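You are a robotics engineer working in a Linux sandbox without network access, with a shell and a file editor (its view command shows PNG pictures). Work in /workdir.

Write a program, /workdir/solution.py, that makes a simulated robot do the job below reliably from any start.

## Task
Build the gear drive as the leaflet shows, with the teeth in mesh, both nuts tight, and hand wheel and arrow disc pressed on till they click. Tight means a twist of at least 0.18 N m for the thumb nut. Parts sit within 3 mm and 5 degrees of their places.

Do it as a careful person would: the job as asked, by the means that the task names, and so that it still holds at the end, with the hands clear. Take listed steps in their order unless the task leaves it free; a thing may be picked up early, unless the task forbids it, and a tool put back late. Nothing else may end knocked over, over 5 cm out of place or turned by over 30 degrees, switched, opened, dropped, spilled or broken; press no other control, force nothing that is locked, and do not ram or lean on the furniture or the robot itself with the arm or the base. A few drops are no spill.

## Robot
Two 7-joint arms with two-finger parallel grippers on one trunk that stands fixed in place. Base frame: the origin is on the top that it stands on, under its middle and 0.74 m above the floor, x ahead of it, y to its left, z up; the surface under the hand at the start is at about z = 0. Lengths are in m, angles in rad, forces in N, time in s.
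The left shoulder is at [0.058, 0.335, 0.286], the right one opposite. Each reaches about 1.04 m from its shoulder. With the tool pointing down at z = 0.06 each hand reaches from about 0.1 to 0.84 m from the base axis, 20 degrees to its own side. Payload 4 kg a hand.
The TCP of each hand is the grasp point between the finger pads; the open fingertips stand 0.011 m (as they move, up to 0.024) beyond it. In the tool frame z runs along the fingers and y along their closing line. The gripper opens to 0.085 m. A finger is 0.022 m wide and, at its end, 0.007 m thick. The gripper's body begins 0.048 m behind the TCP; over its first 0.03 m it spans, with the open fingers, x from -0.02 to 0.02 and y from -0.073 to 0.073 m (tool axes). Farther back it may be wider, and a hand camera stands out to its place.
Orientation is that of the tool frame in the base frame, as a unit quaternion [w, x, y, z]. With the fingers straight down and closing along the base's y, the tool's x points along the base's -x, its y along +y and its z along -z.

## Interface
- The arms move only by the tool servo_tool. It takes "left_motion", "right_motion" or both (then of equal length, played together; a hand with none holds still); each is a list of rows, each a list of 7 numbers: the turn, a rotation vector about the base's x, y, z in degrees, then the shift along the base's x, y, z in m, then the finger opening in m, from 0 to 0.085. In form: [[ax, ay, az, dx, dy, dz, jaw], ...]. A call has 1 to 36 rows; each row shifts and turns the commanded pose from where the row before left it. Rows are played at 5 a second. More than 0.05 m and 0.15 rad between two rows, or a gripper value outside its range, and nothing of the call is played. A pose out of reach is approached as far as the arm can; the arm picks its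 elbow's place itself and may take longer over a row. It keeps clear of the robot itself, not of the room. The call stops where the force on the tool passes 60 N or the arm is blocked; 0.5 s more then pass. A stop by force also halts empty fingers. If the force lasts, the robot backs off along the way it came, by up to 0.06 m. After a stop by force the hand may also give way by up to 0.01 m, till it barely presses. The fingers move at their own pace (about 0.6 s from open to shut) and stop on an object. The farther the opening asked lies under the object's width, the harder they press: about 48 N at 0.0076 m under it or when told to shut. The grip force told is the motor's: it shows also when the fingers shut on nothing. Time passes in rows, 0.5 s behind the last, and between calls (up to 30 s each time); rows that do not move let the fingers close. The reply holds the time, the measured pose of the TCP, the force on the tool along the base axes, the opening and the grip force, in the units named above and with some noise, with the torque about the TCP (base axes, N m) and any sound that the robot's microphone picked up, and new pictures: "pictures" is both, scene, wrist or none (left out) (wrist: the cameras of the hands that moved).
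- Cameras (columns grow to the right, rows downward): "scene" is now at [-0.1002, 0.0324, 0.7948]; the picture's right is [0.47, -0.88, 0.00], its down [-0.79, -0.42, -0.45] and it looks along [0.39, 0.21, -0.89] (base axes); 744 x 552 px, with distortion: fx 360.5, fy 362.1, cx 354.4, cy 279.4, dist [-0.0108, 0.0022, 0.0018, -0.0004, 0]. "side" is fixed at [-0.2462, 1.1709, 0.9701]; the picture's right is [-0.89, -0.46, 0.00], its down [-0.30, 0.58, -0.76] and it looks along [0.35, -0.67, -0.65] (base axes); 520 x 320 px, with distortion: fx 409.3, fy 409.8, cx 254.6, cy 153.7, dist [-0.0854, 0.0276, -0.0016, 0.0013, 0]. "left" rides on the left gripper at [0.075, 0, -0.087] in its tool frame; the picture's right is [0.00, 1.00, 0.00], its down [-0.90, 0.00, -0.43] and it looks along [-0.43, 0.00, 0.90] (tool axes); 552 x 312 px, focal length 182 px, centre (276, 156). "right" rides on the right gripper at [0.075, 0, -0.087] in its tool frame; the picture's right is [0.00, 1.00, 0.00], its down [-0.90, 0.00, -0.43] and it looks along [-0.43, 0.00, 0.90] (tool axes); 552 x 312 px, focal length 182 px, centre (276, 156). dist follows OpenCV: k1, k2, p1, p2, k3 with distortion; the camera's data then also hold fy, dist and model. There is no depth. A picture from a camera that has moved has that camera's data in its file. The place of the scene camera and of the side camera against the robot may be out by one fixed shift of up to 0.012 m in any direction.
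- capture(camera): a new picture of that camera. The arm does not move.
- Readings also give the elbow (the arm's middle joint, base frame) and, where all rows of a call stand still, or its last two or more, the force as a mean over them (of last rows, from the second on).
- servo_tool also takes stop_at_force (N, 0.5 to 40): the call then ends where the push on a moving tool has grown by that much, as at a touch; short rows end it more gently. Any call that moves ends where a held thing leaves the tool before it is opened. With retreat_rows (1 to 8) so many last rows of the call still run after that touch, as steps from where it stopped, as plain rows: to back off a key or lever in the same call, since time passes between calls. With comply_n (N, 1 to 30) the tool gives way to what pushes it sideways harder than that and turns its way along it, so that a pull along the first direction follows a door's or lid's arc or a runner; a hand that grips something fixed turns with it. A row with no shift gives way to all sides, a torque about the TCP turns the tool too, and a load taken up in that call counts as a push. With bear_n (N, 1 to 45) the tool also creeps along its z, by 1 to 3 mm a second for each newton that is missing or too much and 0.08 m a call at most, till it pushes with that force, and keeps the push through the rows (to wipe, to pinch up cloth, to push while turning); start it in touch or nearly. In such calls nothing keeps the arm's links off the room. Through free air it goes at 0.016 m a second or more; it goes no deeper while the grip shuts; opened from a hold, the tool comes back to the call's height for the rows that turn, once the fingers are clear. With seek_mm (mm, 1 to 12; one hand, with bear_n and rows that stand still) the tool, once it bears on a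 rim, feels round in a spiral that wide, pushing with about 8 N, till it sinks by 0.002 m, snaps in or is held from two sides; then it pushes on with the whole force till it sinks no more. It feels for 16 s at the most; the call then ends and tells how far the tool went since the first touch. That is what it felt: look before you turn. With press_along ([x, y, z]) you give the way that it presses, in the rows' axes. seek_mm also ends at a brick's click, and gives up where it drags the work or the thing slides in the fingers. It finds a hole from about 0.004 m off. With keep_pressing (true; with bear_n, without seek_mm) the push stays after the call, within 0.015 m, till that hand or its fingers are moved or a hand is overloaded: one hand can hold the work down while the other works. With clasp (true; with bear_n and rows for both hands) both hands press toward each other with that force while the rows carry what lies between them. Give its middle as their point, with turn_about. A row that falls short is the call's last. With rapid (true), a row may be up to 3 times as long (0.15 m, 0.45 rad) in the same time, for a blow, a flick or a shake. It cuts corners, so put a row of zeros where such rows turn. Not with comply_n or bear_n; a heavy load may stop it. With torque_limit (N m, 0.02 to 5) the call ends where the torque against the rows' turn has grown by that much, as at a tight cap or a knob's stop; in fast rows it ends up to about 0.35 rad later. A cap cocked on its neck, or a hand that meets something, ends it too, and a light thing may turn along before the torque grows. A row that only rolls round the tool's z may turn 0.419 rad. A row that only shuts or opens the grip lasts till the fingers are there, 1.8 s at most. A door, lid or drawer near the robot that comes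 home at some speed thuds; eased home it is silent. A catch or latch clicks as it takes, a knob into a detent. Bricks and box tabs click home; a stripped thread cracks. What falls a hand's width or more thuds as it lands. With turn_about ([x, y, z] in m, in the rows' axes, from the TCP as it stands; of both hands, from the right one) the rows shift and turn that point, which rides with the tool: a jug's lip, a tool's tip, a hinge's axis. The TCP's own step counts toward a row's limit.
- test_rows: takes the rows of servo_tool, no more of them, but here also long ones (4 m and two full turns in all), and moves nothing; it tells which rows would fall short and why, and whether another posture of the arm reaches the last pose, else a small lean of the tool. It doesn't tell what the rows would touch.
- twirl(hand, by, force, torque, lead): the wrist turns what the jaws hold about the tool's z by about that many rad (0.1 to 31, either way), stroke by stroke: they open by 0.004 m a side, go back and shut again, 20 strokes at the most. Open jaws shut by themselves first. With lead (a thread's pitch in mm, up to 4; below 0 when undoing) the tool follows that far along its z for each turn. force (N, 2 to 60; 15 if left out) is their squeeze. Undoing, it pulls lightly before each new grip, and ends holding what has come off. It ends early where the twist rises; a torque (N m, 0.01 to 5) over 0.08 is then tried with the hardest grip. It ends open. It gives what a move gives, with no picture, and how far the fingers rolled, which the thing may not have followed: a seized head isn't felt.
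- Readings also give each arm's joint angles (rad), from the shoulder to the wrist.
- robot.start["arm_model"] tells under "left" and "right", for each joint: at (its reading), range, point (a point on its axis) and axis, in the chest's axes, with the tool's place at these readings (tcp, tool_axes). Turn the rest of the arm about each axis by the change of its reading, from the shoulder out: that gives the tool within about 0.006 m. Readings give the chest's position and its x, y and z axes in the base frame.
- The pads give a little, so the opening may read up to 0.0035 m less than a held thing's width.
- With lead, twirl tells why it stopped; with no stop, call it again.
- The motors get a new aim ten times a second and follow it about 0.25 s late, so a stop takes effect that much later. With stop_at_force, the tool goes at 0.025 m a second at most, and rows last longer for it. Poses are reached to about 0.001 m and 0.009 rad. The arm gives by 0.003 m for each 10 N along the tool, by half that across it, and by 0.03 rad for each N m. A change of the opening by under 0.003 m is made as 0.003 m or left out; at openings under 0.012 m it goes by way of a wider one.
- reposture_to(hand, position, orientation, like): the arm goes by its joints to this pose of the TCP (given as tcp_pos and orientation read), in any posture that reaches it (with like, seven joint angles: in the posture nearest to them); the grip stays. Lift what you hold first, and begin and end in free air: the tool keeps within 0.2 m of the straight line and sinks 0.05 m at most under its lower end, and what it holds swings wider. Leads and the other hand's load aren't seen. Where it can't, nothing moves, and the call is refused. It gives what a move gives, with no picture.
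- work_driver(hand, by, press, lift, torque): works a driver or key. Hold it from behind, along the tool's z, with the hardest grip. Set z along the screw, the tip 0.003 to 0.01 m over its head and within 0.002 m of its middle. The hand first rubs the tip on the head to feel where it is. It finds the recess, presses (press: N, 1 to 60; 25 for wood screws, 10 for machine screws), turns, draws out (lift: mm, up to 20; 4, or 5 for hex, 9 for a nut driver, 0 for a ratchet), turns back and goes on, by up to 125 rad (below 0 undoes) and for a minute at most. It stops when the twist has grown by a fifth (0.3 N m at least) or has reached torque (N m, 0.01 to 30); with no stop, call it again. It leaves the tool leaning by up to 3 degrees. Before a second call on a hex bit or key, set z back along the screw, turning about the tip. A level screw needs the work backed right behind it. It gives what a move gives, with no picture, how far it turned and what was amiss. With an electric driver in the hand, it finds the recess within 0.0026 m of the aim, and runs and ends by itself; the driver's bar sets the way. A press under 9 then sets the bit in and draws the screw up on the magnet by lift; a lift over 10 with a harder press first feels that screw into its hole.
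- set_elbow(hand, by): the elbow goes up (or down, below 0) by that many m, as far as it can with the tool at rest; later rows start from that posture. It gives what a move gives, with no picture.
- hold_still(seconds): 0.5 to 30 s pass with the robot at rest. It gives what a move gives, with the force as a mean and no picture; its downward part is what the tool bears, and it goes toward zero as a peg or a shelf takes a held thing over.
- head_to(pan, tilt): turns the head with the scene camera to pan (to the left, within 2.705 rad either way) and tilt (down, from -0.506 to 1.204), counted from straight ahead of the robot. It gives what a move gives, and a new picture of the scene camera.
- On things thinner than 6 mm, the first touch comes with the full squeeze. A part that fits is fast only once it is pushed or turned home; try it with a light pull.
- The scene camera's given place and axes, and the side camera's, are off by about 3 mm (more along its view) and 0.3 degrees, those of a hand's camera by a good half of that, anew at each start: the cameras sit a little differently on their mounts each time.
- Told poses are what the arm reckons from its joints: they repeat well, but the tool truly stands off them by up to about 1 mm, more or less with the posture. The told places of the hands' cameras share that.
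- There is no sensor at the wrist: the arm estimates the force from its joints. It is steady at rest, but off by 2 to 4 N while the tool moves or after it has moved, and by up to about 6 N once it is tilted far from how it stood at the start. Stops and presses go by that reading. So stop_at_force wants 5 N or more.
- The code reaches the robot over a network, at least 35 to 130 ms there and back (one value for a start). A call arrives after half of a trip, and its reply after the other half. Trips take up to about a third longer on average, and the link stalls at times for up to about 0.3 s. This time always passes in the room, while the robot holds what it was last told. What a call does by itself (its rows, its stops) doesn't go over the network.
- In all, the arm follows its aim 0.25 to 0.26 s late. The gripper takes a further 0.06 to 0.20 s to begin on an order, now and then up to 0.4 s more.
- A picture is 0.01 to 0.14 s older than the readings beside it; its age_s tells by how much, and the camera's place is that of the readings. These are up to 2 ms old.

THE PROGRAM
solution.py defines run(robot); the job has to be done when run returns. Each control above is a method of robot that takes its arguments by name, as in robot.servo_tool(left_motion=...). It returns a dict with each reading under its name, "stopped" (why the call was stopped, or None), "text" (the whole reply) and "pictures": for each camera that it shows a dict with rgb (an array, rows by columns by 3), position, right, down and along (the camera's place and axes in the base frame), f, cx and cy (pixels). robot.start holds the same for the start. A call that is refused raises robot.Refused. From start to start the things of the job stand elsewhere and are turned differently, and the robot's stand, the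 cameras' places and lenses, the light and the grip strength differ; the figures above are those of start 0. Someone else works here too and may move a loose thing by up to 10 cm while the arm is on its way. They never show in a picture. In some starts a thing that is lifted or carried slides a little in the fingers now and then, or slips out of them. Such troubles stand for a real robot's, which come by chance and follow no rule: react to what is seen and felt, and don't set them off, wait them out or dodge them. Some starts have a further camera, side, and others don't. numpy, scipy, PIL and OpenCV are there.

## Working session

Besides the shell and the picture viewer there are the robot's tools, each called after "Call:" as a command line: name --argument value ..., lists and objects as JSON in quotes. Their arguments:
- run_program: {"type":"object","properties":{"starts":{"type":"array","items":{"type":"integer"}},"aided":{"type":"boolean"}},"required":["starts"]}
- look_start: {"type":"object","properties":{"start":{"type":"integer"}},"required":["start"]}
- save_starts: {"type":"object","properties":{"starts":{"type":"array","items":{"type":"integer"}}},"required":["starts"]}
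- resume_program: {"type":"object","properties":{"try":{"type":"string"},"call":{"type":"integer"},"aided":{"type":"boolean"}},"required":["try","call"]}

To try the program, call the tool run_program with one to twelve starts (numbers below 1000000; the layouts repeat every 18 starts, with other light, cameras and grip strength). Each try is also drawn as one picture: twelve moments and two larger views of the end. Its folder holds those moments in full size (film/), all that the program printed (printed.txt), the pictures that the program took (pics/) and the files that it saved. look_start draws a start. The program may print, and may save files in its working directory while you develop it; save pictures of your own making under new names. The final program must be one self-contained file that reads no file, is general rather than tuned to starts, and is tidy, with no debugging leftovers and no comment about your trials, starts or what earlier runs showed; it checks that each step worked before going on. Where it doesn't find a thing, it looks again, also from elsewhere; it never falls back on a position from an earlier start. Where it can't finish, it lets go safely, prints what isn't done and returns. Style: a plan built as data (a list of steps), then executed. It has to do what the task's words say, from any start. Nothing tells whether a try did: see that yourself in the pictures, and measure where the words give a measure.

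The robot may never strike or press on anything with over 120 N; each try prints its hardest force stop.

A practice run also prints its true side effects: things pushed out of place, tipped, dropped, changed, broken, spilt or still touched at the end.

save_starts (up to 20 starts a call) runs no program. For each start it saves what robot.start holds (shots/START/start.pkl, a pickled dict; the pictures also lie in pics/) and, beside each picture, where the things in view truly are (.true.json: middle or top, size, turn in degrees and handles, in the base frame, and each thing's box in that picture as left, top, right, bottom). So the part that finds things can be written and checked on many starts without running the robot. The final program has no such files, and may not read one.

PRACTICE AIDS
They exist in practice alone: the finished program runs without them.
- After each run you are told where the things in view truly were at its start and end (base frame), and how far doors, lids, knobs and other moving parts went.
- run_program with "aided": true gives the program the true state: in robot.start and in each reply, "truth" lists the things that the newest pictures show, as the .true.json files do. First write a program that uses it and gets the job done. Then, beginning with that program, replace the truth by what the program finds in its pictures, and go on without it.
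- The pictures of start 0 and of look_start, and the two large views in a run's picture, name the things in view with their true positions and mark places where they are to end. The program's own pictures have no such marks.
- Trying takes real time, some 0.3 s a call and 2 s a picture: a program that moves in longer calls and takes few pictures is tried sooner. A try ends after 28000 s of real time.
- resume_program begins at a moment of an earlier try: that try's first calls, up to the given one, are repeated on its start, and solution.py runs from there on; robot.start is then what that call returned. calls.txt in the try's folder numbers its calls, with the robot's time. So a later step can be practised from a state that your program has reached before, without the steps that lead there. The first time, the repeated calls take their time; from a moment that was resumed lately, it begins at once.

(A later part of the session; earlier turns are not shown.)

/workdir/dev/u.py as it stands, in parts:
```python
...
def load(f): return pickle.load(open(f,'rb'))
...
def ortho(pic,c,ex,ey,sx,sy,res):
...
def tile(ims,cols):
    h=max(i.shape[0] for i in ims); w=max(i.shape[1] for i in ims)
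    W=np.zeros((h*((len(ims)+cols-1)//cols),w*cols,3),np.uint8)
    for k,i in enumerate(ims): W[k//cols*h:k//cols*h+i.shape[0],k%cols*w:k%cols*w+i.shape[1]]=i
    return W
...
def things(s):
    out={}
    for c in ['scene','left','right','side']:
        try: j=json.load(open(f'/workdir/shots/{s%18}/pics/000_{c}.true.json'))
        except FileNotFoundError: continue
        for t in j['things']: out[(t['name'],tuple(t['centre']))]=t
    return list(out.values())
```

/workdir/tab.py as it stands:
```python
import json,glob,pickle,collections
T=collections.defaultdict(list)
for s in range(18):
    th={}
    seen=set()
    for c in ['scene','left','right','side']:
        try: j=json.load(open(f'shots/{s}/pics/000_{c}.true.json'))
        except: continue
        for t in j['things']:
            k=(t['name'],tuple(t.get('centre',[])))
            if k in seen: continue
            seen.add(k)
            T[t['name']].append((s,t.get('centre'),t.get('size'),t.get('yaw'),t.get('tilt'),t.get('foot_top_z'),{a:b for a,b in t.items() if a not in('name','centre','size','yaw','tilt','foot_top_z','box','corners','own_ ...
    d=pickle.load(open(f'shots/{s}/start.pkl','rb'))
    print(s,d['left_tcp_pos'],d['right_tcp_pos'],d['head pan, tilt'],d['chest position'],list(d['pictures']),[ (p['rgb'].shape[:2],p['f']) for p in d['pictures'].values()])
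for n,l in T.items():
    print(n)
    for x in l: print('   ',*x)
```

```bash
cd /workdir && cat dev/base.py && echo ------- && tail -n 120 solution.py
```

```text
import numpy as np, cv2, pickle
from scipy.spatial.transform import Rotation as Rot
DOWN=np.diag([-1.,1.,-1.])
def Rz(a): return Rot.from_euler('z',a).as_matrix()
def Ry(a): return Rot.from_euler('y',a).as_matrix()
CAMP=np.array([0.075,0,-0.087]); CAMA=np.array([-0.432,0,0.902])
class Rig:
    def __init__(s,robot):
        s.r=robot; s.last=dict(robot.start); s.jaw={h:min(0.085,s.last[h+'_width']) for h in('left','right')}; s.n=0
    def upd(s,d):
        s.last.update(d); return d
    def pose(s,h):
        q=s.last[h+'_orientation']
        return np.array(s.last[h+'_tcp_pos'],float),Rot.from_quat([q[1],q[2],q[3],q[0]]).as_matrix()
    def rows(s,h,p=None,R=None,jaw=None,step=0.04,astep=0.13):
        p0,R0=s.pose(h)
        d=np.zeros(3) if p is None else np.array(p)-p0
        rv=np.zeros(3) if R is None else Rot.from_matrix(R@R0.T).as_rotvec()
        if jaw is not None: s.jaw[h]=jaw
        n=int(max(1,np.ceil(np.linalg.norm(d)/step),np.ceil(np.linalg.norm(rv)/astep)))
        return [[*map(float,np.degrees(rv)/n),*map(float,d/n),s.jaw[h]]]*n
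    def servo(s,h,rows,**k):
        for i in range(0,len(rows),36):
            d=s.upd(s.r.servo_tool(**{h+'_motion':rows[i:i+36]},**k))
            if d['stopped']: break
        return d
    def move(s,h,p=None,R=None,jaw=None,step=0.04,**k):
        return s.servo(h,s.rows(h,p,R,jaw,step),**k)
    def snap(s,h,name):
        d=s.upd(s.r.capture(camera=h)); pic=d['pictures'][h]
        pickle.dump((pic,{k:v for k,v in s.last.items() if k!='pictures'}),open(f'{name}.pkl','wb'))
        return pic
    def view(s,h,target,dist,tilt,yaw=0):
        R=Rz(yaw)@Ry(-tilt)@DOWN
        p=np.array(target)-R@(CAMP+CAMA*dist)
        return s.move(h,p,R)
def wrap(a): return (a+np.pi)%(2*np.pi)-np.pi
def TR(yaw,tilt=0): return Rz(yaw)@Ry(-tilt)@DOWN
L1,L2,L3=0.4208,0.3143,0.3095
def ik(h,p,R,sw):
    sg=1 if h=='left' else -1
    S=np.array([0.06,0.33*sg,0.2859]); W=p-R[:,2]*L3; d=np.linalg.norm(W-S); u=(W-S)/d
    c=(d*d-L1*L1-L2*L2)/(2*L1*L2)
    if abs(c)>1: return None
    q4=np.arccos(c); a=(L1*L1-L2*L2+d*d)/(2*d); b=np.sqrt(L1*L1-a*a)
    side=np.cross([0,0,1],u); side/=np.linalg.norm(side); up=np.cross(u,side)
    E=a*u+b*(up*np.cos(sw)+side*np.sin(sw))
    q1=np.arctan2(E[1],E[0]); q2=np.arccos(E[2]/L1)
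    A=Rz(q1)@Ry(q2); f=A.T@(W-S-E); q3=np.arctan2(f[1],f[0])
    M=(A@Rz(q3)@Ry(q4)).T@R@np.diag([-1,-1,1])
    q6=np.arccos(M[2,2]); q5=np.arctan2(M[1,2],M[0,2]); q7=np.arctan2(M[2,1],-M[2,0])
    return np.array([-sg*q1,q2,sg*q3,q4,sg*q5,q6,sg*q7])
np.set_printoptions(precision=4,suppress=True,linewidth=200)
def tip(w): return 0.011+np.sqrt(0.0571**2-(w/2-0.0049)**2)-0.0437
class X(Rig):
    def S(s,h): return np.array([0.06,0.33 if h=='left' else -0.33])
    def yaw(s,h):
        R=s.pose(h)[1]; return np.arctan2(-R[0,1],R[1,1])
    def say(s,h,t,d=None):
        l=s.last; p,R=s.pose(h)
        ex={k:v for k,v in (d or {}).items() if k not in s.r.start and 'allow a turn' not in k and 'mean force' not in k and not k.startswith('stopped')}
        print(f"{t:10s} t={l['time_s']} p={np.round(p*1000,1)} yaw={np.degrees(s.yaw(h)):.1f} z={np.round(R[:2,2],3)} F={l[h+'_force']} T={l[h+'_wrist_torque']} w={l[h+'_width']} g={l[h+'_finger_force']}",((d or {}).get('stopped') or '')[:90],ex or '')
    def go(s,h,p,yaw,jaw=None):
        p0,R0=s.pose(h); y0=s.yaw(h); sg=1 if h=='left' else -1
        az=lambda p: np.arctan2(*(p[:2]-s.S(h))[::-1])
        p=np.array(p,float)
        q7=s.last[h+'_joint angles'][6]
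        dy=wrap(yaw-y0); daz=az(p)-az(p0)
        dy=min((dy+k*2*np.pi for k in(-1,0,1)),key=lambda d:abs(q7-sg*(d-daz)))
        n=int(max(1,np.ceil(np.linalg.norm(p-p0)/0.04),np.ceil(abs(dy)/0.14)))
        if jaw is not None: s.jaw[h]=jaw
        d=s.servo(h,[[0,0,float(np.degrees(dy)/n),*map(float,(p-p0)/n),s.jaw[h]]]*n)
        d=s.move(h,p,TR(yaw)); 
    def dz(s,h,dz,n=1,jaw=None,rot=0,t='dz',**k):
        if jaw is not None: s.jaw[h]=jaw
        d=s.servo(h,[[0,0,rot/n,0,0,dz/n,s.jaw[h]]]*n,**k); s.say(h,t,d); return d
    def truth(s,name):
        return [{k:t[k] for k in('centre','yaw','tilt','foot_top_z')} for t in s.last['truth'] if name in t['name']]
    def pick(s,h,xy,zt,w,yaw):
        z=zt+tip(w)
        s.go(h,[*xy,0.12],yaw,w+0.016); s.snap(h,f's{s.n:02d}look'); 
        s.move(h,[*xy,z+0.02],TR(yaw)); s.move(h,[*xy,z+0.02],TR(yaw)); s.snap(h,f's{s.n:02d}near')
        d=s.move(h,[*xy,z],TR(yaw),stop_at_force=8); s.say(h,'down',d)
        s.dz(h,0,1,max(0,w-0.008),t='close')
        s.dz(h,0.12-z,4,t='lift')
    def place(s,h,xy,top,zt,w,yaw,name):
        z=zt+tip(w)
        s.go(h,[*xy,0.12],yaw); s.move(h,[*xy,top+tip(w)+0.008],TR(yaw));s.move(h,[*xy,top+tip(w)+0.008],TR(yaw)); s.say(h,'over'); s.snap(h,f's{s.n:02d}held')
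        for k in range(1):
            d=s.move(h,[*xy,z-0.003],TR(yaw+k*0.052),step=0.004,stop_at_force=7); s.say(h,'insert',d)
            e=s.pose(h)[0][2]-z; print('   above seat',e)
            break
            s.dz(h,0.004); s.dz(h,0,rot=3)
        s.dz(h,0,1,w+0.012,t='open'); s.dz(h,0.13-z,4); s.snap(h,f's{s.n:02d}done'); print(s.truth(name),s.truth('bed')); s.n+=1
-------
def Ry(a): return Rot.from_euler('y',a).as_matrix()
CAMP=np.array([0.075,0,-0.087]); CAMA=np.array([-0.432,0,0.902])
class Rig:
    def __init__(s,robot):
        s.r=robot; s.last=dict(robot.start); s.jaw={h:min(0.085,s.last[h+'_width']) for h in('left','right')}; s.n=0
    def upd(s,d):
        s.last.update(d); return d
    def pose(s,h):
        q=s.last[h+'_orientation']
        return np.array(s.last[h+'_tcp_pos'],float),Rot.from_quat([q[1],q[2],q[3],q[0]]).as_matrix()
    def rows(s,h,p=None,R=None,jaw=None,step=0.04,astep=0.13):
        p0,R0=s.pose(h)
        d=np.zeros(3) if p is None else np.array(p)-p0
        rv=np.zeros(3) if R is None else Rot.from_matrix(R@R0.T).as_rotvec()
        if jaw is not None: s.jaw[h]=jaw
        n=int(max(1,np.ceil(np.linalg.norm(d)/step),np.ceil(np.linalg.norm(rv)/astep)))
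        return [[*map(float,np.degrees(rv)/n),*map(float,d/n),s.jaw[h]]]*n
    def servo(s,h,rows,**k):
        for i in range(0,len(rows),36):
            d=s.upd(s.r.servo_tool(**{h+'_motion':rows[i:i+36]},**k))
            if d['stopped']: break
        return d
    def move(s,h,p=None,R=None,jaw=None,step=0.04,**k):
        return s.servo(h,s.rows(h,p,R,jaw,step),**k)
    def snap(s,h,name):
        d=s.upd(s.r.capture(camera=h)); pic=d['pictures'][h]
        pickle.dump((pic,{k:v for k,v in s.last.items() if k!='pictures'}),open(f'{name}.pkl','wb'))
        return pic
    def view(s,h,target,dist,tilt,yaw=0):
        R=Rz(yaw)@Ry(-tilt)@DOWN
        p=np.array(target)-R@(CAMP+CAMA*dist)
        return s.move(h,p,R)
def wrap(a): return (a+np.pi)%(2*np.pi)-np.pi
def TR(yaw,tilt=0): return Rz(yaw)@Ry(-tilt)@DOWN
L1,L2,L3=0.4208,0.3143,0.3095
def ik(h,p,R,sw):
    sg=1 if h=='left' else -1
    S=np.array([0.06,0.33*sg,0.2859]); W=p-R[:,2]*L3; d=np.linalg.norm(W-S); u=(W-S)/d
    c=(d*d-L1*L1-L2*L2)/(2*L1*L2)
    if abs(c)>1: return None
    q4=np.arccos(c); a=(L1*L1-L2*L2+d*d)/(2*d); b=np.sqrt(L1*L1-a*a)
    side=np.cross([0,0,1],u); side/=np.linalg.norm(side); up=np.cross(u,side)
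    E=a*u+b*(up*np.cos(sw)+side*np.sin(sw))
    q1=np.arctan2(E[1],E[0]); q2=np.arccos(E[2]/L1)
    A=Rz(q1)@Ry(q2); f=A.T@(W-S-E); q3=np.arctan2(f[1],f[0])
    M=(A@Rz(q3)@Ry(q4)).T@R@np.diag([-1,-1,1])
    q6=np.arccos(M[2,2]); q5=np.arctan2(M[1,2],M[0,2]); q7=np.arctan2(M[2,1],-M[2,0])
    return np.array([-sg*q1,q2,sg*q3,q4,sg*q5,q6,sg*q7])
np.set_printoptions(precision=4,suppress=True,linewidth=200)
def tip(w): return 0.011+np.sqrt(0.0571**2-(w/2-0.0049)**2)-0.0437
class X(Rig):
    def S(s,h): return np.array([0.06,0.33 if h=='left' else -0.33])
    def yaw(s,h):
        R=s.pose(h)[1]; return np.arctan2(-R[0,1],R[1,1])
    def say(s,h,t,d=None):
        l=s.last; p,R=s.pose(h)
        ex={k:v for k,v in (d or {}).items() if k not in s.r.start and 'allow a turn' not in k and 'mean force' not in k and not k.startswith('stopped')}
        print(f"{t:10s} t={l['time_s']} p={np.round(p*1000,1)} yaw={np.degrees(s.yaw(h)):.1f} z={np.round(R[:2,2],3)} F={l[h+'_force']} T={l[h+'_wrist_torque']} w={l[h+'_width']} g={l[h+'_finger_force']}",((d or {}).get('stopped') or '')[:90],ex or '')
    def go(s,h,p,yaw,jaw=None):
        p0,R0=s.pose(h); y0=s.yaw(h); sg=1 if h=='left' else -1
        az=lambda p: np.arctan2(*(p[:2]-s.S(h))[::-1])
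        p=np.array(p,float)
        q7=s.last[h+'_joint angles'][6]
        dy=wrap(yaw-y0); daz=az(p)-az(p0)
        dy=min((dy+k*2*np.pi for k in(-1,0,1)),key=lambda d:abs(q7-sg*(d-daz)))
        n=int(max(1,np.ceil(np.linalg.norm(p-p0)/0.04),np.ceil(abs(dy)/0.14)))
        if jaw is not None: s.jaw[h]=jaw
        d=s.servo(h,[[0,0,float(np.degrees(dy)/n),*map(float,(p-p0)/n),s.jaw[h]]]*n)
        d=s.move(h,p,TR(yaw)); 
    def dz(s,h,dz,n=1,jaw=None,rot=0,t='dz',**k):
        if jaw is not None: s.jaw[h]=jaw
        d=s.servo(h,[[0,0,rot/n,0,0,dz/n,s.jaw[h]]]*n,**k); s.say(h,t,d); return d
    def truth(s,name):
        return [{k:t[k] for k in('centre','yaw','tilt','foot_top_z')} for t in s.last['truth'] if name in t['name']]
    def pick(s,h,xy,zt,w,yaw):
        z=zt+tip(w)
        s.go(h,[*xy,0.12],yaw,w+0.016); s.snap(h,f's{s.n:02d}look'); 
        s.move(h,[*xy,z+0.02],TR(yaw)); s.move(h,[*xy,z+0.02],TR(yaw)); s.snap(h,f's{s.n:02d}near')
        d=s.move(h,[*xy,z],TR(yaw),stop_at_force=8); s.say(h,'down',d)
        s.dz(h,0,1,max(0,w-0.008),t='close')
        s.dz(h,0.12-z,4,t='lift')
    def place(s,h,xy,top,zt,w,yaw,name):
        z=zt+tip(w)
        s.go(h,[*xy,0.12],yaw); s.move(h,[*xy,top+tip(w)+0.008],TR(yaw));s.move(h,[*xy,top+tip(w)+0.008],TR(yaw)); s.say(h,'over'); s.snap(h,f's{s.n:02d}held')
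        for k in range(1):
            d=s.move(h,[*xy,z-0.003],TR(yaw+k*0.052),step=0.004,stop_at_force=7); s.say(h,'insert',d)
            e=s.pose(h)[0][2]-z; print('   above seat',e)
            break
            s.dz(h,0.004); s.dz(h,0,rot=3)
        s.dz(h,0,1,w+0.012,t='open'); s.dz(h,0.13-z,4); s.snap(h,f's{s.n:02d}done'); print(s.truth(name),s.truth('bed')); s.n+=1
def run(robot):
    g=X(robot); r=np.radians
    by=r(9); B=lambda x:np.array([0.3258,0.0123])+x*np.array([np.cos(by),np.sin(by)])
    h='left'
    g.dz(h,0.05,2)
    for name,xy,w,x in (('wheel',[0.364,-0.245],0.048,-0.06),('disc',[0.286,-0.226],0.042,0.06)):
        g.pick(h,xy,0.007,w,r(90))
        g.go(h,[*B(x),0.12],by); g.move(h,[*B(x),0.069+tip(w)],TR(by)); g.snap(h,name+'held')
        g.dz(h,-0.02,10,stop_at_force=6,t=name); print(g.truth(name))
        for f in (10,15,20,25,30,40):
            d=g.dz(h,0,5,bear_n=f,t=f'bear{f}'); print(g.truth(name))
            if 'click' in d['text']: print(d['text'][-300:]); break
        g.dz(h,0,3,t='rest')
        g.dz(h,0.004,4,stop_at_force=5,t='pull'); print(g.truth(name),g.truth('bed'))
        g.dz(h,-0.006,4,stop_at_force=5)
        g.dz(h,0,1,w+0.012,t='open'); g.dz(h,0.05,2); g.snap(h,name+'done'); g.n+=1
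    g.pick(h,[0.191,-0.214],0.005,0.026,r(0)) if 0 else None
    g.pick(h,[0.190,-0.214],0.005,0.026,r(0))
    z=0.061+0.005+tip(0.026)
    g.go(h,[*B(-0.11),0.12],r(100));g.go(h,[*B(-0.11),0.12],r(200)); g.move(h,[*B(-0.11),z+0.004],TR(r(200))); g.snap(h,'nutheld')
    g.dz(h,-0.02,10,stop_at_force=6); print(g.truth('nut'))
    for i in range(12):
        d=g.dz(h,-0.00064,10,rot=-230,t='turn',torque_limit=0.2); print(g.truth('nut')[0],g.last[h+'_joint angles'])
        if d['stopped'] and i>7: break
        g.dz(h,0,1,0.036,t='lift'); 
        y=(r(200)-g.yaw(h))%(2*np.pi)
        g.dz(h,0,10,rot=np.degrees(y) if y<4.1 else 0,t='back'); g.dz(h,0,1,0.02,t='lift')
    g.dz(h,0,1,0.0)
    for i in range(14):
        d=g.dz(h,0,1,rot=-2,t='tight'); print(g.truth('nut')[0],g.truth('bed'))
```

```bash
cd /workdir && python tab.py | cut -c1-420 | head -80; ls runs/006_start14 runs/008_start14 | head -70
```

```text
0 [0.4424, 0.6303, 0.2858] [0.3761, 0.0139, 0.2512] [0.494, 1.107] [-0.0001, 0.0001, 0.2859] ['scene', 'right', 'left', 'side'] [((552, 744), 360.5), ((312, 552), 181.5), ((312, 552), 181.5), ((320, 520), 409.3)]
1 [0.4421, 0.1251, 0.2788] [0.4711, -0.2705, 0.2582] [-0.243, 1.152] [-0.0, -0.0, 0.2859] ['scene', 'right', 'left', 'side'] [((552, 744), 301.7), ((312, 552), 181.5), ((312, 552), 181.5), ((320, 520), 409.3)]
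2 [0.4089, 0.4836, 0.2865] [0.3745, 0.0371, 0.3221] [0.592, 1.079] [0.0001, 0.0002, 0.2859] ['scene', 'right', 'left', 'side'] [((552, 744), 355.4), ((312, 552), 181.5), ((312, 552), 181.5), ((320, 520), 409.3)]
3 [0.4484, 0.3083, 0.2833] [0.4265, -0.1729, 0.2669] [-0.248, 1.112] [-0.0002, -0.0001, 0.2857] ['scene', 'right', 'left', 'side'] [((552, 744), 315.9), ((312, 552), 181.5), ((312, 552), 181.5), ((320, 520), 399.9)]
4 [0.4428, 0.4432, 0.3395] [0.3753, -0.0309, 0.3199] [0.051, 1.115] [0.0, 0.0001, 0.2859] ['scene', 'right', 'left', 'side'] [((552, 744), 314.7), ((312, 552), 181.5), ((312, 552), 181.5), ((320, 520), 395.1)]
5 [0.3812, 0.2574, 0.3082] [0.4451, -0.1148, 0.3343] [-0.08, 1.201] [-0.0001, -0.0, 0.2859] ['scene', 'right', 'left', 'side'] [((552, 744), 397.6), ((312, 552), 181.5), ((312, 552), 181.5), ((320, 520), 375.9)]
6 [0.4482, 0.528, 0.33] [0.3745, 0.0339, 0.2597] [0.665, 1.145] [0.0001, 0.0001, 0.286] ['scene', 'right', 'left', 'side'] [((552, 744), 339.6), ((312, 552), 181.5), ((312, 552), 181.5), ((320, 520), 398.1)]
7 [0.491, 0.2318, 0.28] [0.4352, -0.1468, 0.2739] [-0.147, 1.201] [0.0, -0.0001, 0.2858] ['scene', 'right', 'left', 'side'] [((552, 744), 305.1), ((312, 552), 181.5), ((312, 552), 181.5), ((320, 520), 318.7)]
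8 [0.4037, 0.425, 0.3172] [0.3742, 0.0384, 0.2792] [0.365, 1.059] [-0.0, -0.0, 0.2858] ['scene', 'right', 'left', 'side'] [((552, 744), 299.0), ((312, 552), 181.5), ((312, 552), 181.5), ((320, 520), 342.4)]
9 [0.5019, 0.4963, 0.2488] [0.4581, -0.0368, 0.2451] [0.12, 1.19] [-0.0, -0.0001, 0.2857] ['scene', 'right', 'left', 'side'] [((552, 744), 395.1), ((312, 552), 181.5), ((312, 552), 181.5), ((320, 520), 409.3)]
10 [0.4044, 0.2182, 0.3403] [0.4996, -0.2138, 0.3025] [0.103, 1.201] [-0.0001, 0.0, 0.2858] ['scene', 'right', 'left', 'side'] [((552, 744), 336.7), ((312, 552), 181.5), ((312, 552), 181.5), ((320, 520), 346.0)]
11 [0.4767, 0.4661, 0.2559] [0.3766, -0.0104, 0.2917] [0.143, 1.152] [-0.0, 0.0001, 0.2857] ['scene', 'right', 'left', 'side'] [((552, 744), 412.4), ((312, 552), 181.5), ((312, 552), 181.5), ((320, 520), 362.6)]
12 [0.4556, 0.0659, 0.246] [0.445, -0.3122, 0.2571] [-0.079, 1.201] [-0.0002, 0.0, 0.2857] ['scene', 'right', 'left', 'side'] [((552, 744), 397.0), ((312, 552), 181.5), ((312, 552), 181.5), ((320, 520), 409.3)]
13 [0.5425, 0.0287, 0.3429] [0.3532, -0.2946, 0.3413] [-0.223, 1.089] [0.0002, -0.0, 0.2857] ['scene', 'right', 'left', 'side'] [((552, 744), 405.2), ((312, 552), 181.5), ((312, 552), 181.5), ((320, 520), 409.3)]
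14 [0.3893, 0.2453, 0.3319] [0.4448, -0.1195, 0.3257] [-0.105, 1.201] [-0.0, -0.0, 0.2858] ['scene', 'right', 'left', 'side'] [((552, 744), 392.5), ((312, 552), 181.5), ((312, 552), 181.5), ((320, 520), 379.0)]
15 [0.3766, 0.0049, 0.2572] [0.4006, -0.4925, 0.3418] [-0.204, 1.169] [0.0, 0.0001, 0.2858] ['scene', 'right', 'left', 'side'] [((552, 744), 393.9), ((312, 552), 181.5), ((312, 552), 181.5), ((320, 520), 301.7)]
16 [0.4374, 0.472, 0.2716] [0.3715, 0.0618, 0.2588] [0.49, 1.004] [0.0003, 0.0001, 0.2859] ['scene', 'right', 'left', 'side'] [((552, 744), 414.6), ((312, 552), 181.5), ((312, 552), 181.5), ((320, 520), 409.3)]
17 [0.3748, -0.0354, 0.2441] [0.4692, -0.4967, 0.2833] [-0.101, 1.127] [-0.0, -0.0, 0.2859] ['scene', 'right', 'left', 'side'] [((552, 744), 322.7), ((312, 552), 181.5), ((312, 552), 181.5), ((320, 520), 370.4)]
gear drive bed
    0 [0.303, 0.323, 0.031] [0.26, 0.09, 0.061] -154.0 0 [0.0, 0.061] {}
    1 [0.253, -0.028, 0.031] [0.26, 0.09, 0.061] -91.0 0 [0.0, 0.061] {}
    2 [0.28, 0.299, 0.031] [0.26, 0.09, 0.061] -2.0 0 [0.0, 0.061] {}
    3 [0.247, 0.044, 0.031] [0.26, 0.09, 0.061] -171.0 0 [0.0, 0.061] {}
    4 [0.284, 0.111, 0.031] [0.26, 0.09, 0.061] -38.0 0 [0.0, 0.061] {}
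    5 [0.264, 0.044, 0.031] [0.26, 0.09, 0.061] -170.0 0 [0.0, 0.061] {}
    6 [0.365, 0.247, 0.031] [0.26, 0.09, 0.061] 18.0 0 [0.0, 0.061] {}
    7 [0.253, 0.032, 0.031] [0.26, 0.09, 0.061] -174.0 0 [0.0, 0.061] {}
    8 [0.385, 0.304, 0.031] [0.26, 0.09, 0.061] -32.0 0 [0.0, 0.061] {}
    9 [0.196, 0.069, 0.031] [0.26, 0.09, 0.061] 171.0 0 [0.0, 0.061] {}
    10 [0.283, 0.049, 0.031] [0.26, 0.09, 0.061] 159.0 0 [0.0, 0.061] {}
    11 [0.271, 0.047, 0.031] [0.26, 0.09, 0.061] 0.0 0 [0.0, 0.061] {}
    12 [0.306, -0.159, 0.031] [0.26, 0.09, 0.061] 7.0 0 [0.0, 0.061] {}
    13 [0.303, -0.161, 0.031] [0.26, 0.09, 0.061] -13.0 0 [0.0, 0.061] {}
    14 [0.326, 0.012, 0.031] [0.26, 0.09, 0.061] 9.0 0 [0.0, 0.061] {}
    15 [0.338, -0.145, 0.031] [0.26, 0.09, 0.061] -13.0 0 [0.0, 0.061] {}
    16 [0.317, 0.247, 0.031] [0.26, 0.09, 0.061] -61.0 0 [0.0, 0.061] {}
    17 [0.296, -0.16, 0.031] [0.26, 0.09, 0.061] 161.0 0 [0.0, 0.061] {}
red pinion
    0 [0.415, 0.58, 0.03] [0.034, 0.034, 0.049] -90.0 0 [0.005, 0.054] {}
    1 [0.415, 0.28, 0.03] [0.034, 0.034, 0.049] -90.0 0 [0.005, 0.054] {}
    2 [0.415, 0.58, 0.03] [0.034, 0.034, 0.049] -90.0 0 [0.005, 0.054] {}
    3 [0.415, 0.28, 0.03] [0.034, 0.034, 0.049] -90.0 0 [0.005, 0.054] {}
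    4 [0.415, 0.38, 0.03] [0.034, 0.034, 0.049] -90.0 0 [0.005, 0.054] {}
    5 [0.415, 0.28, 0.03] [0.034, 0.034, 0.049] -90.0 0 [0.005, 0.054] {}
    6 [0.633, 0.4, 0.03] [0.034, 0.034, 0.049] -135.0 0 [0.005, 0.054] {}
    7 [0.365, 0.28, 0.03] [0.034, 0.034, 0.049] -90.0 0 [0.005, 0.054] {}
    8 [0.633, 0.4, 0.03] [0.034, 0.034, 0.049] -135.0 0 [0.005, 0.054] {}
    9 [0.365, 0.33, 0.03] [0.034, 0.034, 0.049] -90.0 0 [0.005, 0.054] {}
    10 [0.415, 0.28, 0.03] [0.034, 0.034, 0.049] -90.0 0 [0.005, 0.054] {}
    11 [0.415, 0.38, 0.03] [0.034, 0.034, 0.049] -90.0 0 [0.005, 0.054] {}
    12 [0.415, 0.23, 0.03] [0.034, 0.034, 0.049] -90.0 0 [0.005, 0.054] {}
    13 [0.415, 0.18, 0.03] [0.034, 0.034, 0.049] -90.0 0 [0.005, 0.054] {}
    14 [0.415, 0.28, 0.03] [0.034, 0.034, 0.049] -90.0 0 [0.005, 0.054] {}
    15 [0.415, 0.18, 0.03] [0.034, 0.034, 0.049] -90.0 0 [0.005, 0.054] {}
    16 [0.633, 0.4, 0.03] [0.034, 0.034, 0.049] -135.0 0 [0.005, 0.054] {}
    17 [0.415, 0.18, 0.03] [0.034, 0.034, 0.049] -90.0 0 [0.005, 0.054] {}
yellow double gear
    0 [0.33, 0.5, 0.015] [0.054, 0.054, 0.019] -90.0 0 [0.005, 0.024] {}
    1 [0.33, 0.2, 0.015] [0.054, 0.054, 0.019] -90.0 0 [0.005, 0.024] {}
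    2 [0.33, 0.5, 0.015] [0.054, 0.054, 0.019] -90.0 0 [0.005, 0.024] {}
    3 [0.33, 0.2, 0.015] [0.054, 0.054, 0.019] -90.0 0 [0.005, 0.024] {}
    4 [0.33, 0.3, 0.015] [0.054, 0.054, 0.019] -90.0 0 [0.005, 0.024] {}
    5 [0.33, 0.2, 0.015] [0.054, 0.054, 0.019] -90.0 0 [0.005, 0.024] {}
    6 [0.516, 0.403, 0.015] [0.054, 0.054, 0.019] -135.0 0 [0.005, 0.024] {}
    7 [0.28, 0.2, 0.015] [0.054, 0.054, 0.019] -90.0 0 [0.005, 0.024] {}
    8 [0.516, 0.403, 0.015] [0.054, 0.054, 0.019] -135.0 0 [0.005, 0.024] {}
    9 [0.28, 0.25, 0.015] [0.054, 0.054, 0.019] -90.0 0 [0.005, 0.024] {}
    10 [0.33, 0.2, 0.015] [0.054, 0.054, 0.019] -90.0 0 [0.005, 0.024] {}
    11 [0.33, 0.3, 0.015] [0.054, 0.054, 0.019] -90.0 0 [0.005, 0.024] {}
    12 [0.33, 0.15, 0.015] [0.054, 0.054, 0.019] -90.0 0 [0.005, 0.024] {}
    13 [0.33, 0.1, 0.015] [0.054, 0.054, 0.019] -90.0 0 [0.005, 0.024] {}
    14 [0.33, 0.2, 0.015] [0.054, 0.054, 0.019] -90.0 0 [0.005, 0.024] {}
    15 [0.33, 0.1, 0.015] [0.054, 0.054, 0.019] -90.0 0 [0.005, 0.024] {}
    16 [0.516, 0.403, 0.015] [0.054, 0.054, 0.019] -135.0 0 [0.005, 0.024] {}
    17 [0.33, 0.1, 0.015] [0.054, 0.054, 0.019] -90.0 0 [0.005, 0.024] {}
green double gear
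    0 [0.325, 0.582, 0.015] [0.054, 0.054, 0.019] -90.0 0 [0.005, 0.024] {}
    1 [0.325, 0.282, 0.015] [0.054, 0.054, 0.019] -90.0 0 [0.005, 0.024] {}
    2 [0.325, 0.582, 0.015] [0.054, 0.054, 0.019] -90.0 0 [0.005, 0.024] {}
    3 [0.325, 0.282, 0.015] [0.054, 0.054, 0.019] -90.0 0 [0.005, 0.024] {}
runs/006_start14:
calls.txt
film
film.png
pics
printed.txt
s00done.pkl
s00held.pkl
s00look.pkl
s00near.pkl
s01done.pkl
s01held.pkl
s01look.pkl
s01near.pkl
s02done.pkl
s02held.pkl
s02look.pkl
s02near.pkl
s03done.pkl
s03held.pkl
s03look.pkl
s03near.pkl
s04done.pkl
s04held.pkl
s04look.pkl
s04near.pkl
s05done.pkl
s05held.pkl
s05look.pkl
s05near.pkl
solution.py

runs/008_start14:
calls.txt
discdone.pkl
discheld.pkl
film
film.png
nutheld.pkl
pics
printed.txt
s00look.pkl
s00near.pkl
s01look.pkl
s01near.pkl
s02look.pkl
s02near.pkl
solution.py
wheeldone.pkl
wheelheld.pkl
```

View /workdir/tmp/sheet0.png

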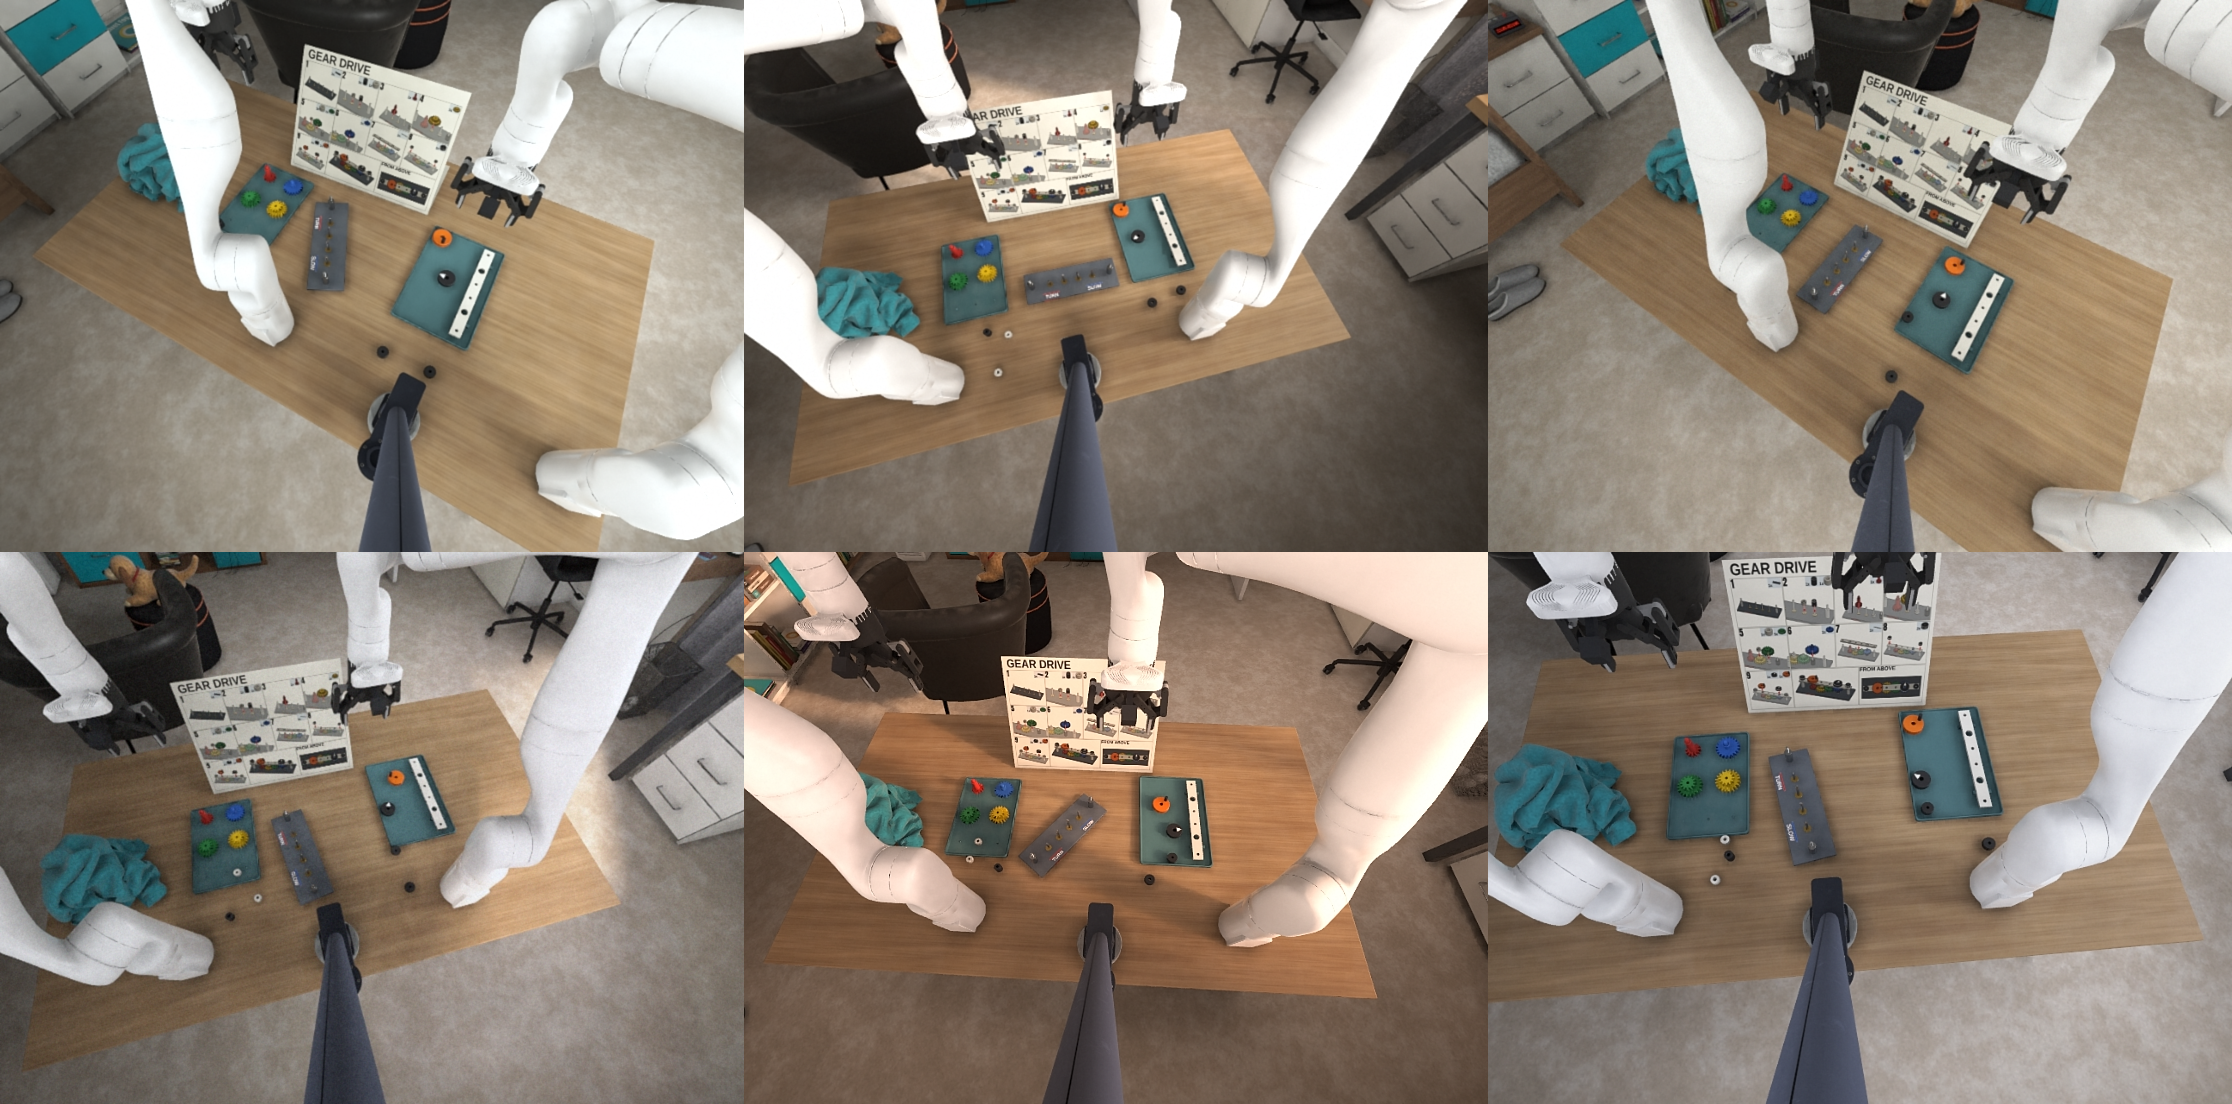

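```bash
cd /workdir && cat > tmp/a.py <<'E'
import sys; sys.path.insert(0,'dev')
from u import *
fs=['006_start14/s00look','006_start14/s00near','006_start14/s00held','006_start14/s01look','006_start14/s01held','006_start14/s02held','006_start14/s03near','006_start14/s04held','006_start14/s05done','007_start14/s01look','007_start14/s01held','008_start14/nutheld']
ims=[]
for f in fs:
    p,l=load(f'runs/{f}.pkl'); im=p['rgb'][...,::-1].copy(); cv2.putText(im,f,(3,12),0,0.45,(0,255,255),1); ims.append(im)
cv2.imwrite('tmp/m.png',tile(ims,3))
print({k:(v if k!='rgb' else v.shape) for k,v in p.items()})
E
python tmp/a.py; python - <<'E'
import sys; sys.path.insert(0,'/workdir/dev')
from u import *
for s in range(18):
    T=things(s)
    print(s,' '.join(f"{t['name'].split()[0][:5]}({t['centre'][0]*1000:.0f},{t['centre'][1]*1000:.0f},{t['foot_top_z'][0]*1000:.0f})" for t in sorted(T,key=lambda t:t['name']) if any(k in t['name'] for k in('spacer','nut','bar','wheel','disc'))))
E
```

```text
{'position': array([0.2892, 0.0201, 0.1807]), 'right': array([ 0.3376, -0.9413, -0.0022]), 'down': array([-0.8479, -0.3052,  0.4337]), 'along': array([-0.409 , -0.1444, -0.9011]), 'f': 181.5, 'cx': 276.0, 'cy': 156.0, 'age_s': 0.03, 'rgb': (312, 552, 3)}
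0 black(350,22,5) bridg(345,-46,13) orang(453,75,5) short(154,490,0) short(138,541,0) tall(220,602,5) thumb(125,-29,0) thumb(116,79,0)
1 black(345,-252,5) bridg(345,-346,13) orang(449,-227,5) short(141,163,0) short(52,199,0) tall(159,215,0) thumb(136,-230,0) thumb(152,-319,0)
2 black(333,45,5) bridg(345,-46,13) orang(437,59,5) short(194,482,0) short(176,552,0) tall(81,496,0) thumb(109,54,0) thumb(248,91,4)
3 black(320,-221,5) bridg(345,-346,13) orang(417,-275,5) short(158,168,0) short(235,211,5) tall(127,238,0) thumb(90,-208,0) thumb(194,-204,-3)
4 black(304,-189,5) bridg(345,-246,13) orang(385,-156,5) short(195,354,0) short(245,340,5) tall(175,271,0) thumb(163,-119,0) thumb(223,-179,5)
5 black(299,-220,5) bridg(345,-346,13) orang(443,-224,5) short(196,204,0) short(113,222,0) tall(159,193,0) thumb(229,-222,5) thumb(143,-338,0)
6 black(203,51,5) bridg(138,7,13) orang(263,-7,5) short(425,552,0) short(368,530,0) tall(460,501,5) thumb(92,256,0) thumb(140,179,5)
7 black(301,-286,5) bridg(295,-346,13) orang(390,-275,5) short(142,276,0) short(28,203,0) tall(181,215,5) thumb(55,-220,0) thumb(185,-261,5)
8 black(202,112,5) bridg(134,21,13) orang(223,18,5) short(433,456,5) short(416,624,0) tall(384,498,0) thumb(120,108,5) thumb(90,149,5)
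9 black(283,-205,5) bridg(295,-296,13) orang(385,-219,5) short(180,262,5) short(10,252,0) tall(112,213,0) thumb(45,-180,0) thumb(176,-253,5)
10 black(350,-277,5) bridg(345,-346,13) orang(444,-288,5) short(154,296,0) short(195,318,0) tall(106,234,0) thumb(162,-277,0) thumb(220,-276,4)
11 black(302,-151,5) bridg(345,-246,13) orang(425,-155,5) short(232,316,5) short(172,380,0) tall(111,271,0) thumb(131,-152,0) thumb(85,-207,0)
12 black(324,-271,5) bridg(345,-396,13) orang(408,-329,5) short(155,124,0) short(125,222,0) tall(81,167,0) thumb(113,-252,0) thumb(240,-293,5)
13 black(329,-360,5) bridg(332,-431,13) orang(407,-369,5) short(173,177,0) short(235,235,0) tall(111,190,0) thumb(210,-334,5) thumb(148,-392,0)
14 black(286,-226,5) bridg(345,-346,13) orang(364,-245,5) short(51,163,0) short(228,257,5) tall(164,171,0) thumb(191,-214,0) thumb(237,-300,5)
15 black(309,-385,5) bridg(345,-446,13) orang(425,-355,5) short(221,235,0) short(141,85,0) tall(77,125,0) thumb(176,-347,0) thumb(250,-388,5)
16 black(171,85,5) bridg(141,6,13) orang(262,14,5) short(496,541,5) short(336,538,0) tall(348,619,0) thumb(60,192,0) thumb(158,164,5)
17 black(322,-344,5) bridg(345,-446,13) orang(457,-376,5) short(231,236,0) short(136,136,0) tall(99,106,0) thumb(152,-310,0) thumb(127,-392,0)
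```

View /workdir/tmp/m.png

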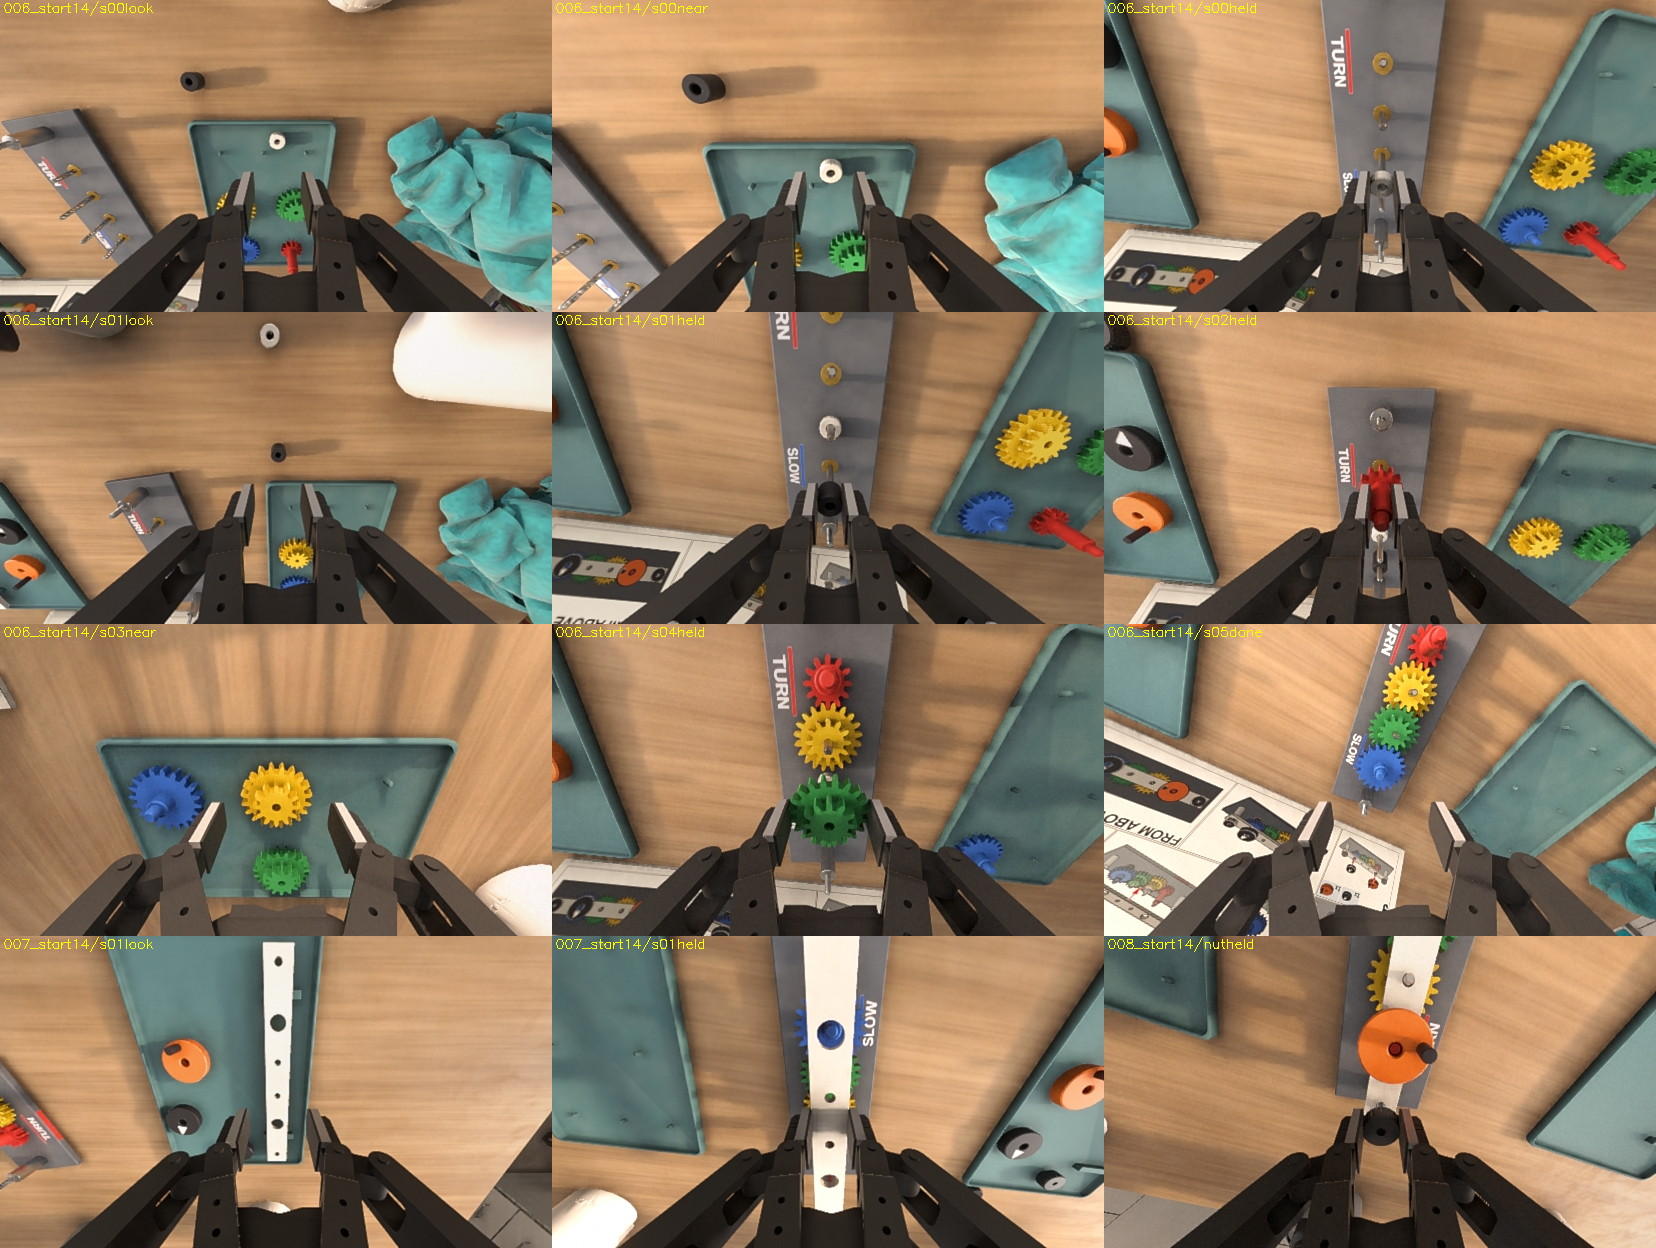

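```bash
cd /workdir && cat > tmp/a.py <<'E'
import sys; sys.path.insert(0,'dev')
from u import *
def T(l,n): return [t for t in l['truth'] if n in t['name']][0]
ims=[]
for f,n,z in [('006_start14/s03near','yellow',0.024),('006_start14/s03near','yellow',0.014),('006_start14/s05near','blue',0.014),('006_start14/s04held','red',0.021),('008_start14/s00near','wheel',0.017),('008_start14/s01near','disc',0.017)]:
    p,l=load(f'runs/{f}.pkl'); t=T(l,n); a=np.radians(t['yaw']); print(t['name'],t['centre'],t['yaw'],t['size'])
    ims.append(ortho(p,[*t['centre'][:2],z],[np.cos(a),np.sin(a),0],[-np.sin(a),np.cos(a),0],0.034,0.034,0.000125))
cv2.imwrite('tmp/m.png',tile(ims,3))
E
python tmp/a.py
```

```text
yellow double gear [0.33, 0.2, 0.015] -90.0 [0.054, 0.054, 0.019]
yellow double gear [0.33, 0.2, 0.015] -90.0 [0.054, 0.054, 0.019]
blue gear [0.415, 0.202, 0.02] -90.0 [0.054, 0.054, 0.029]
red pinion [0.267, 0.003, 0.037] -171.0 [0.034, 0.034, 0.049]
orange hand wheel [0.364, -0.245, 0.02] 12.0 [0.048, 0.048, 0.03]
black arrow disc [0.286, -0.226, 0.011] 79.0 [0.042, 0.042, 0.012]
```

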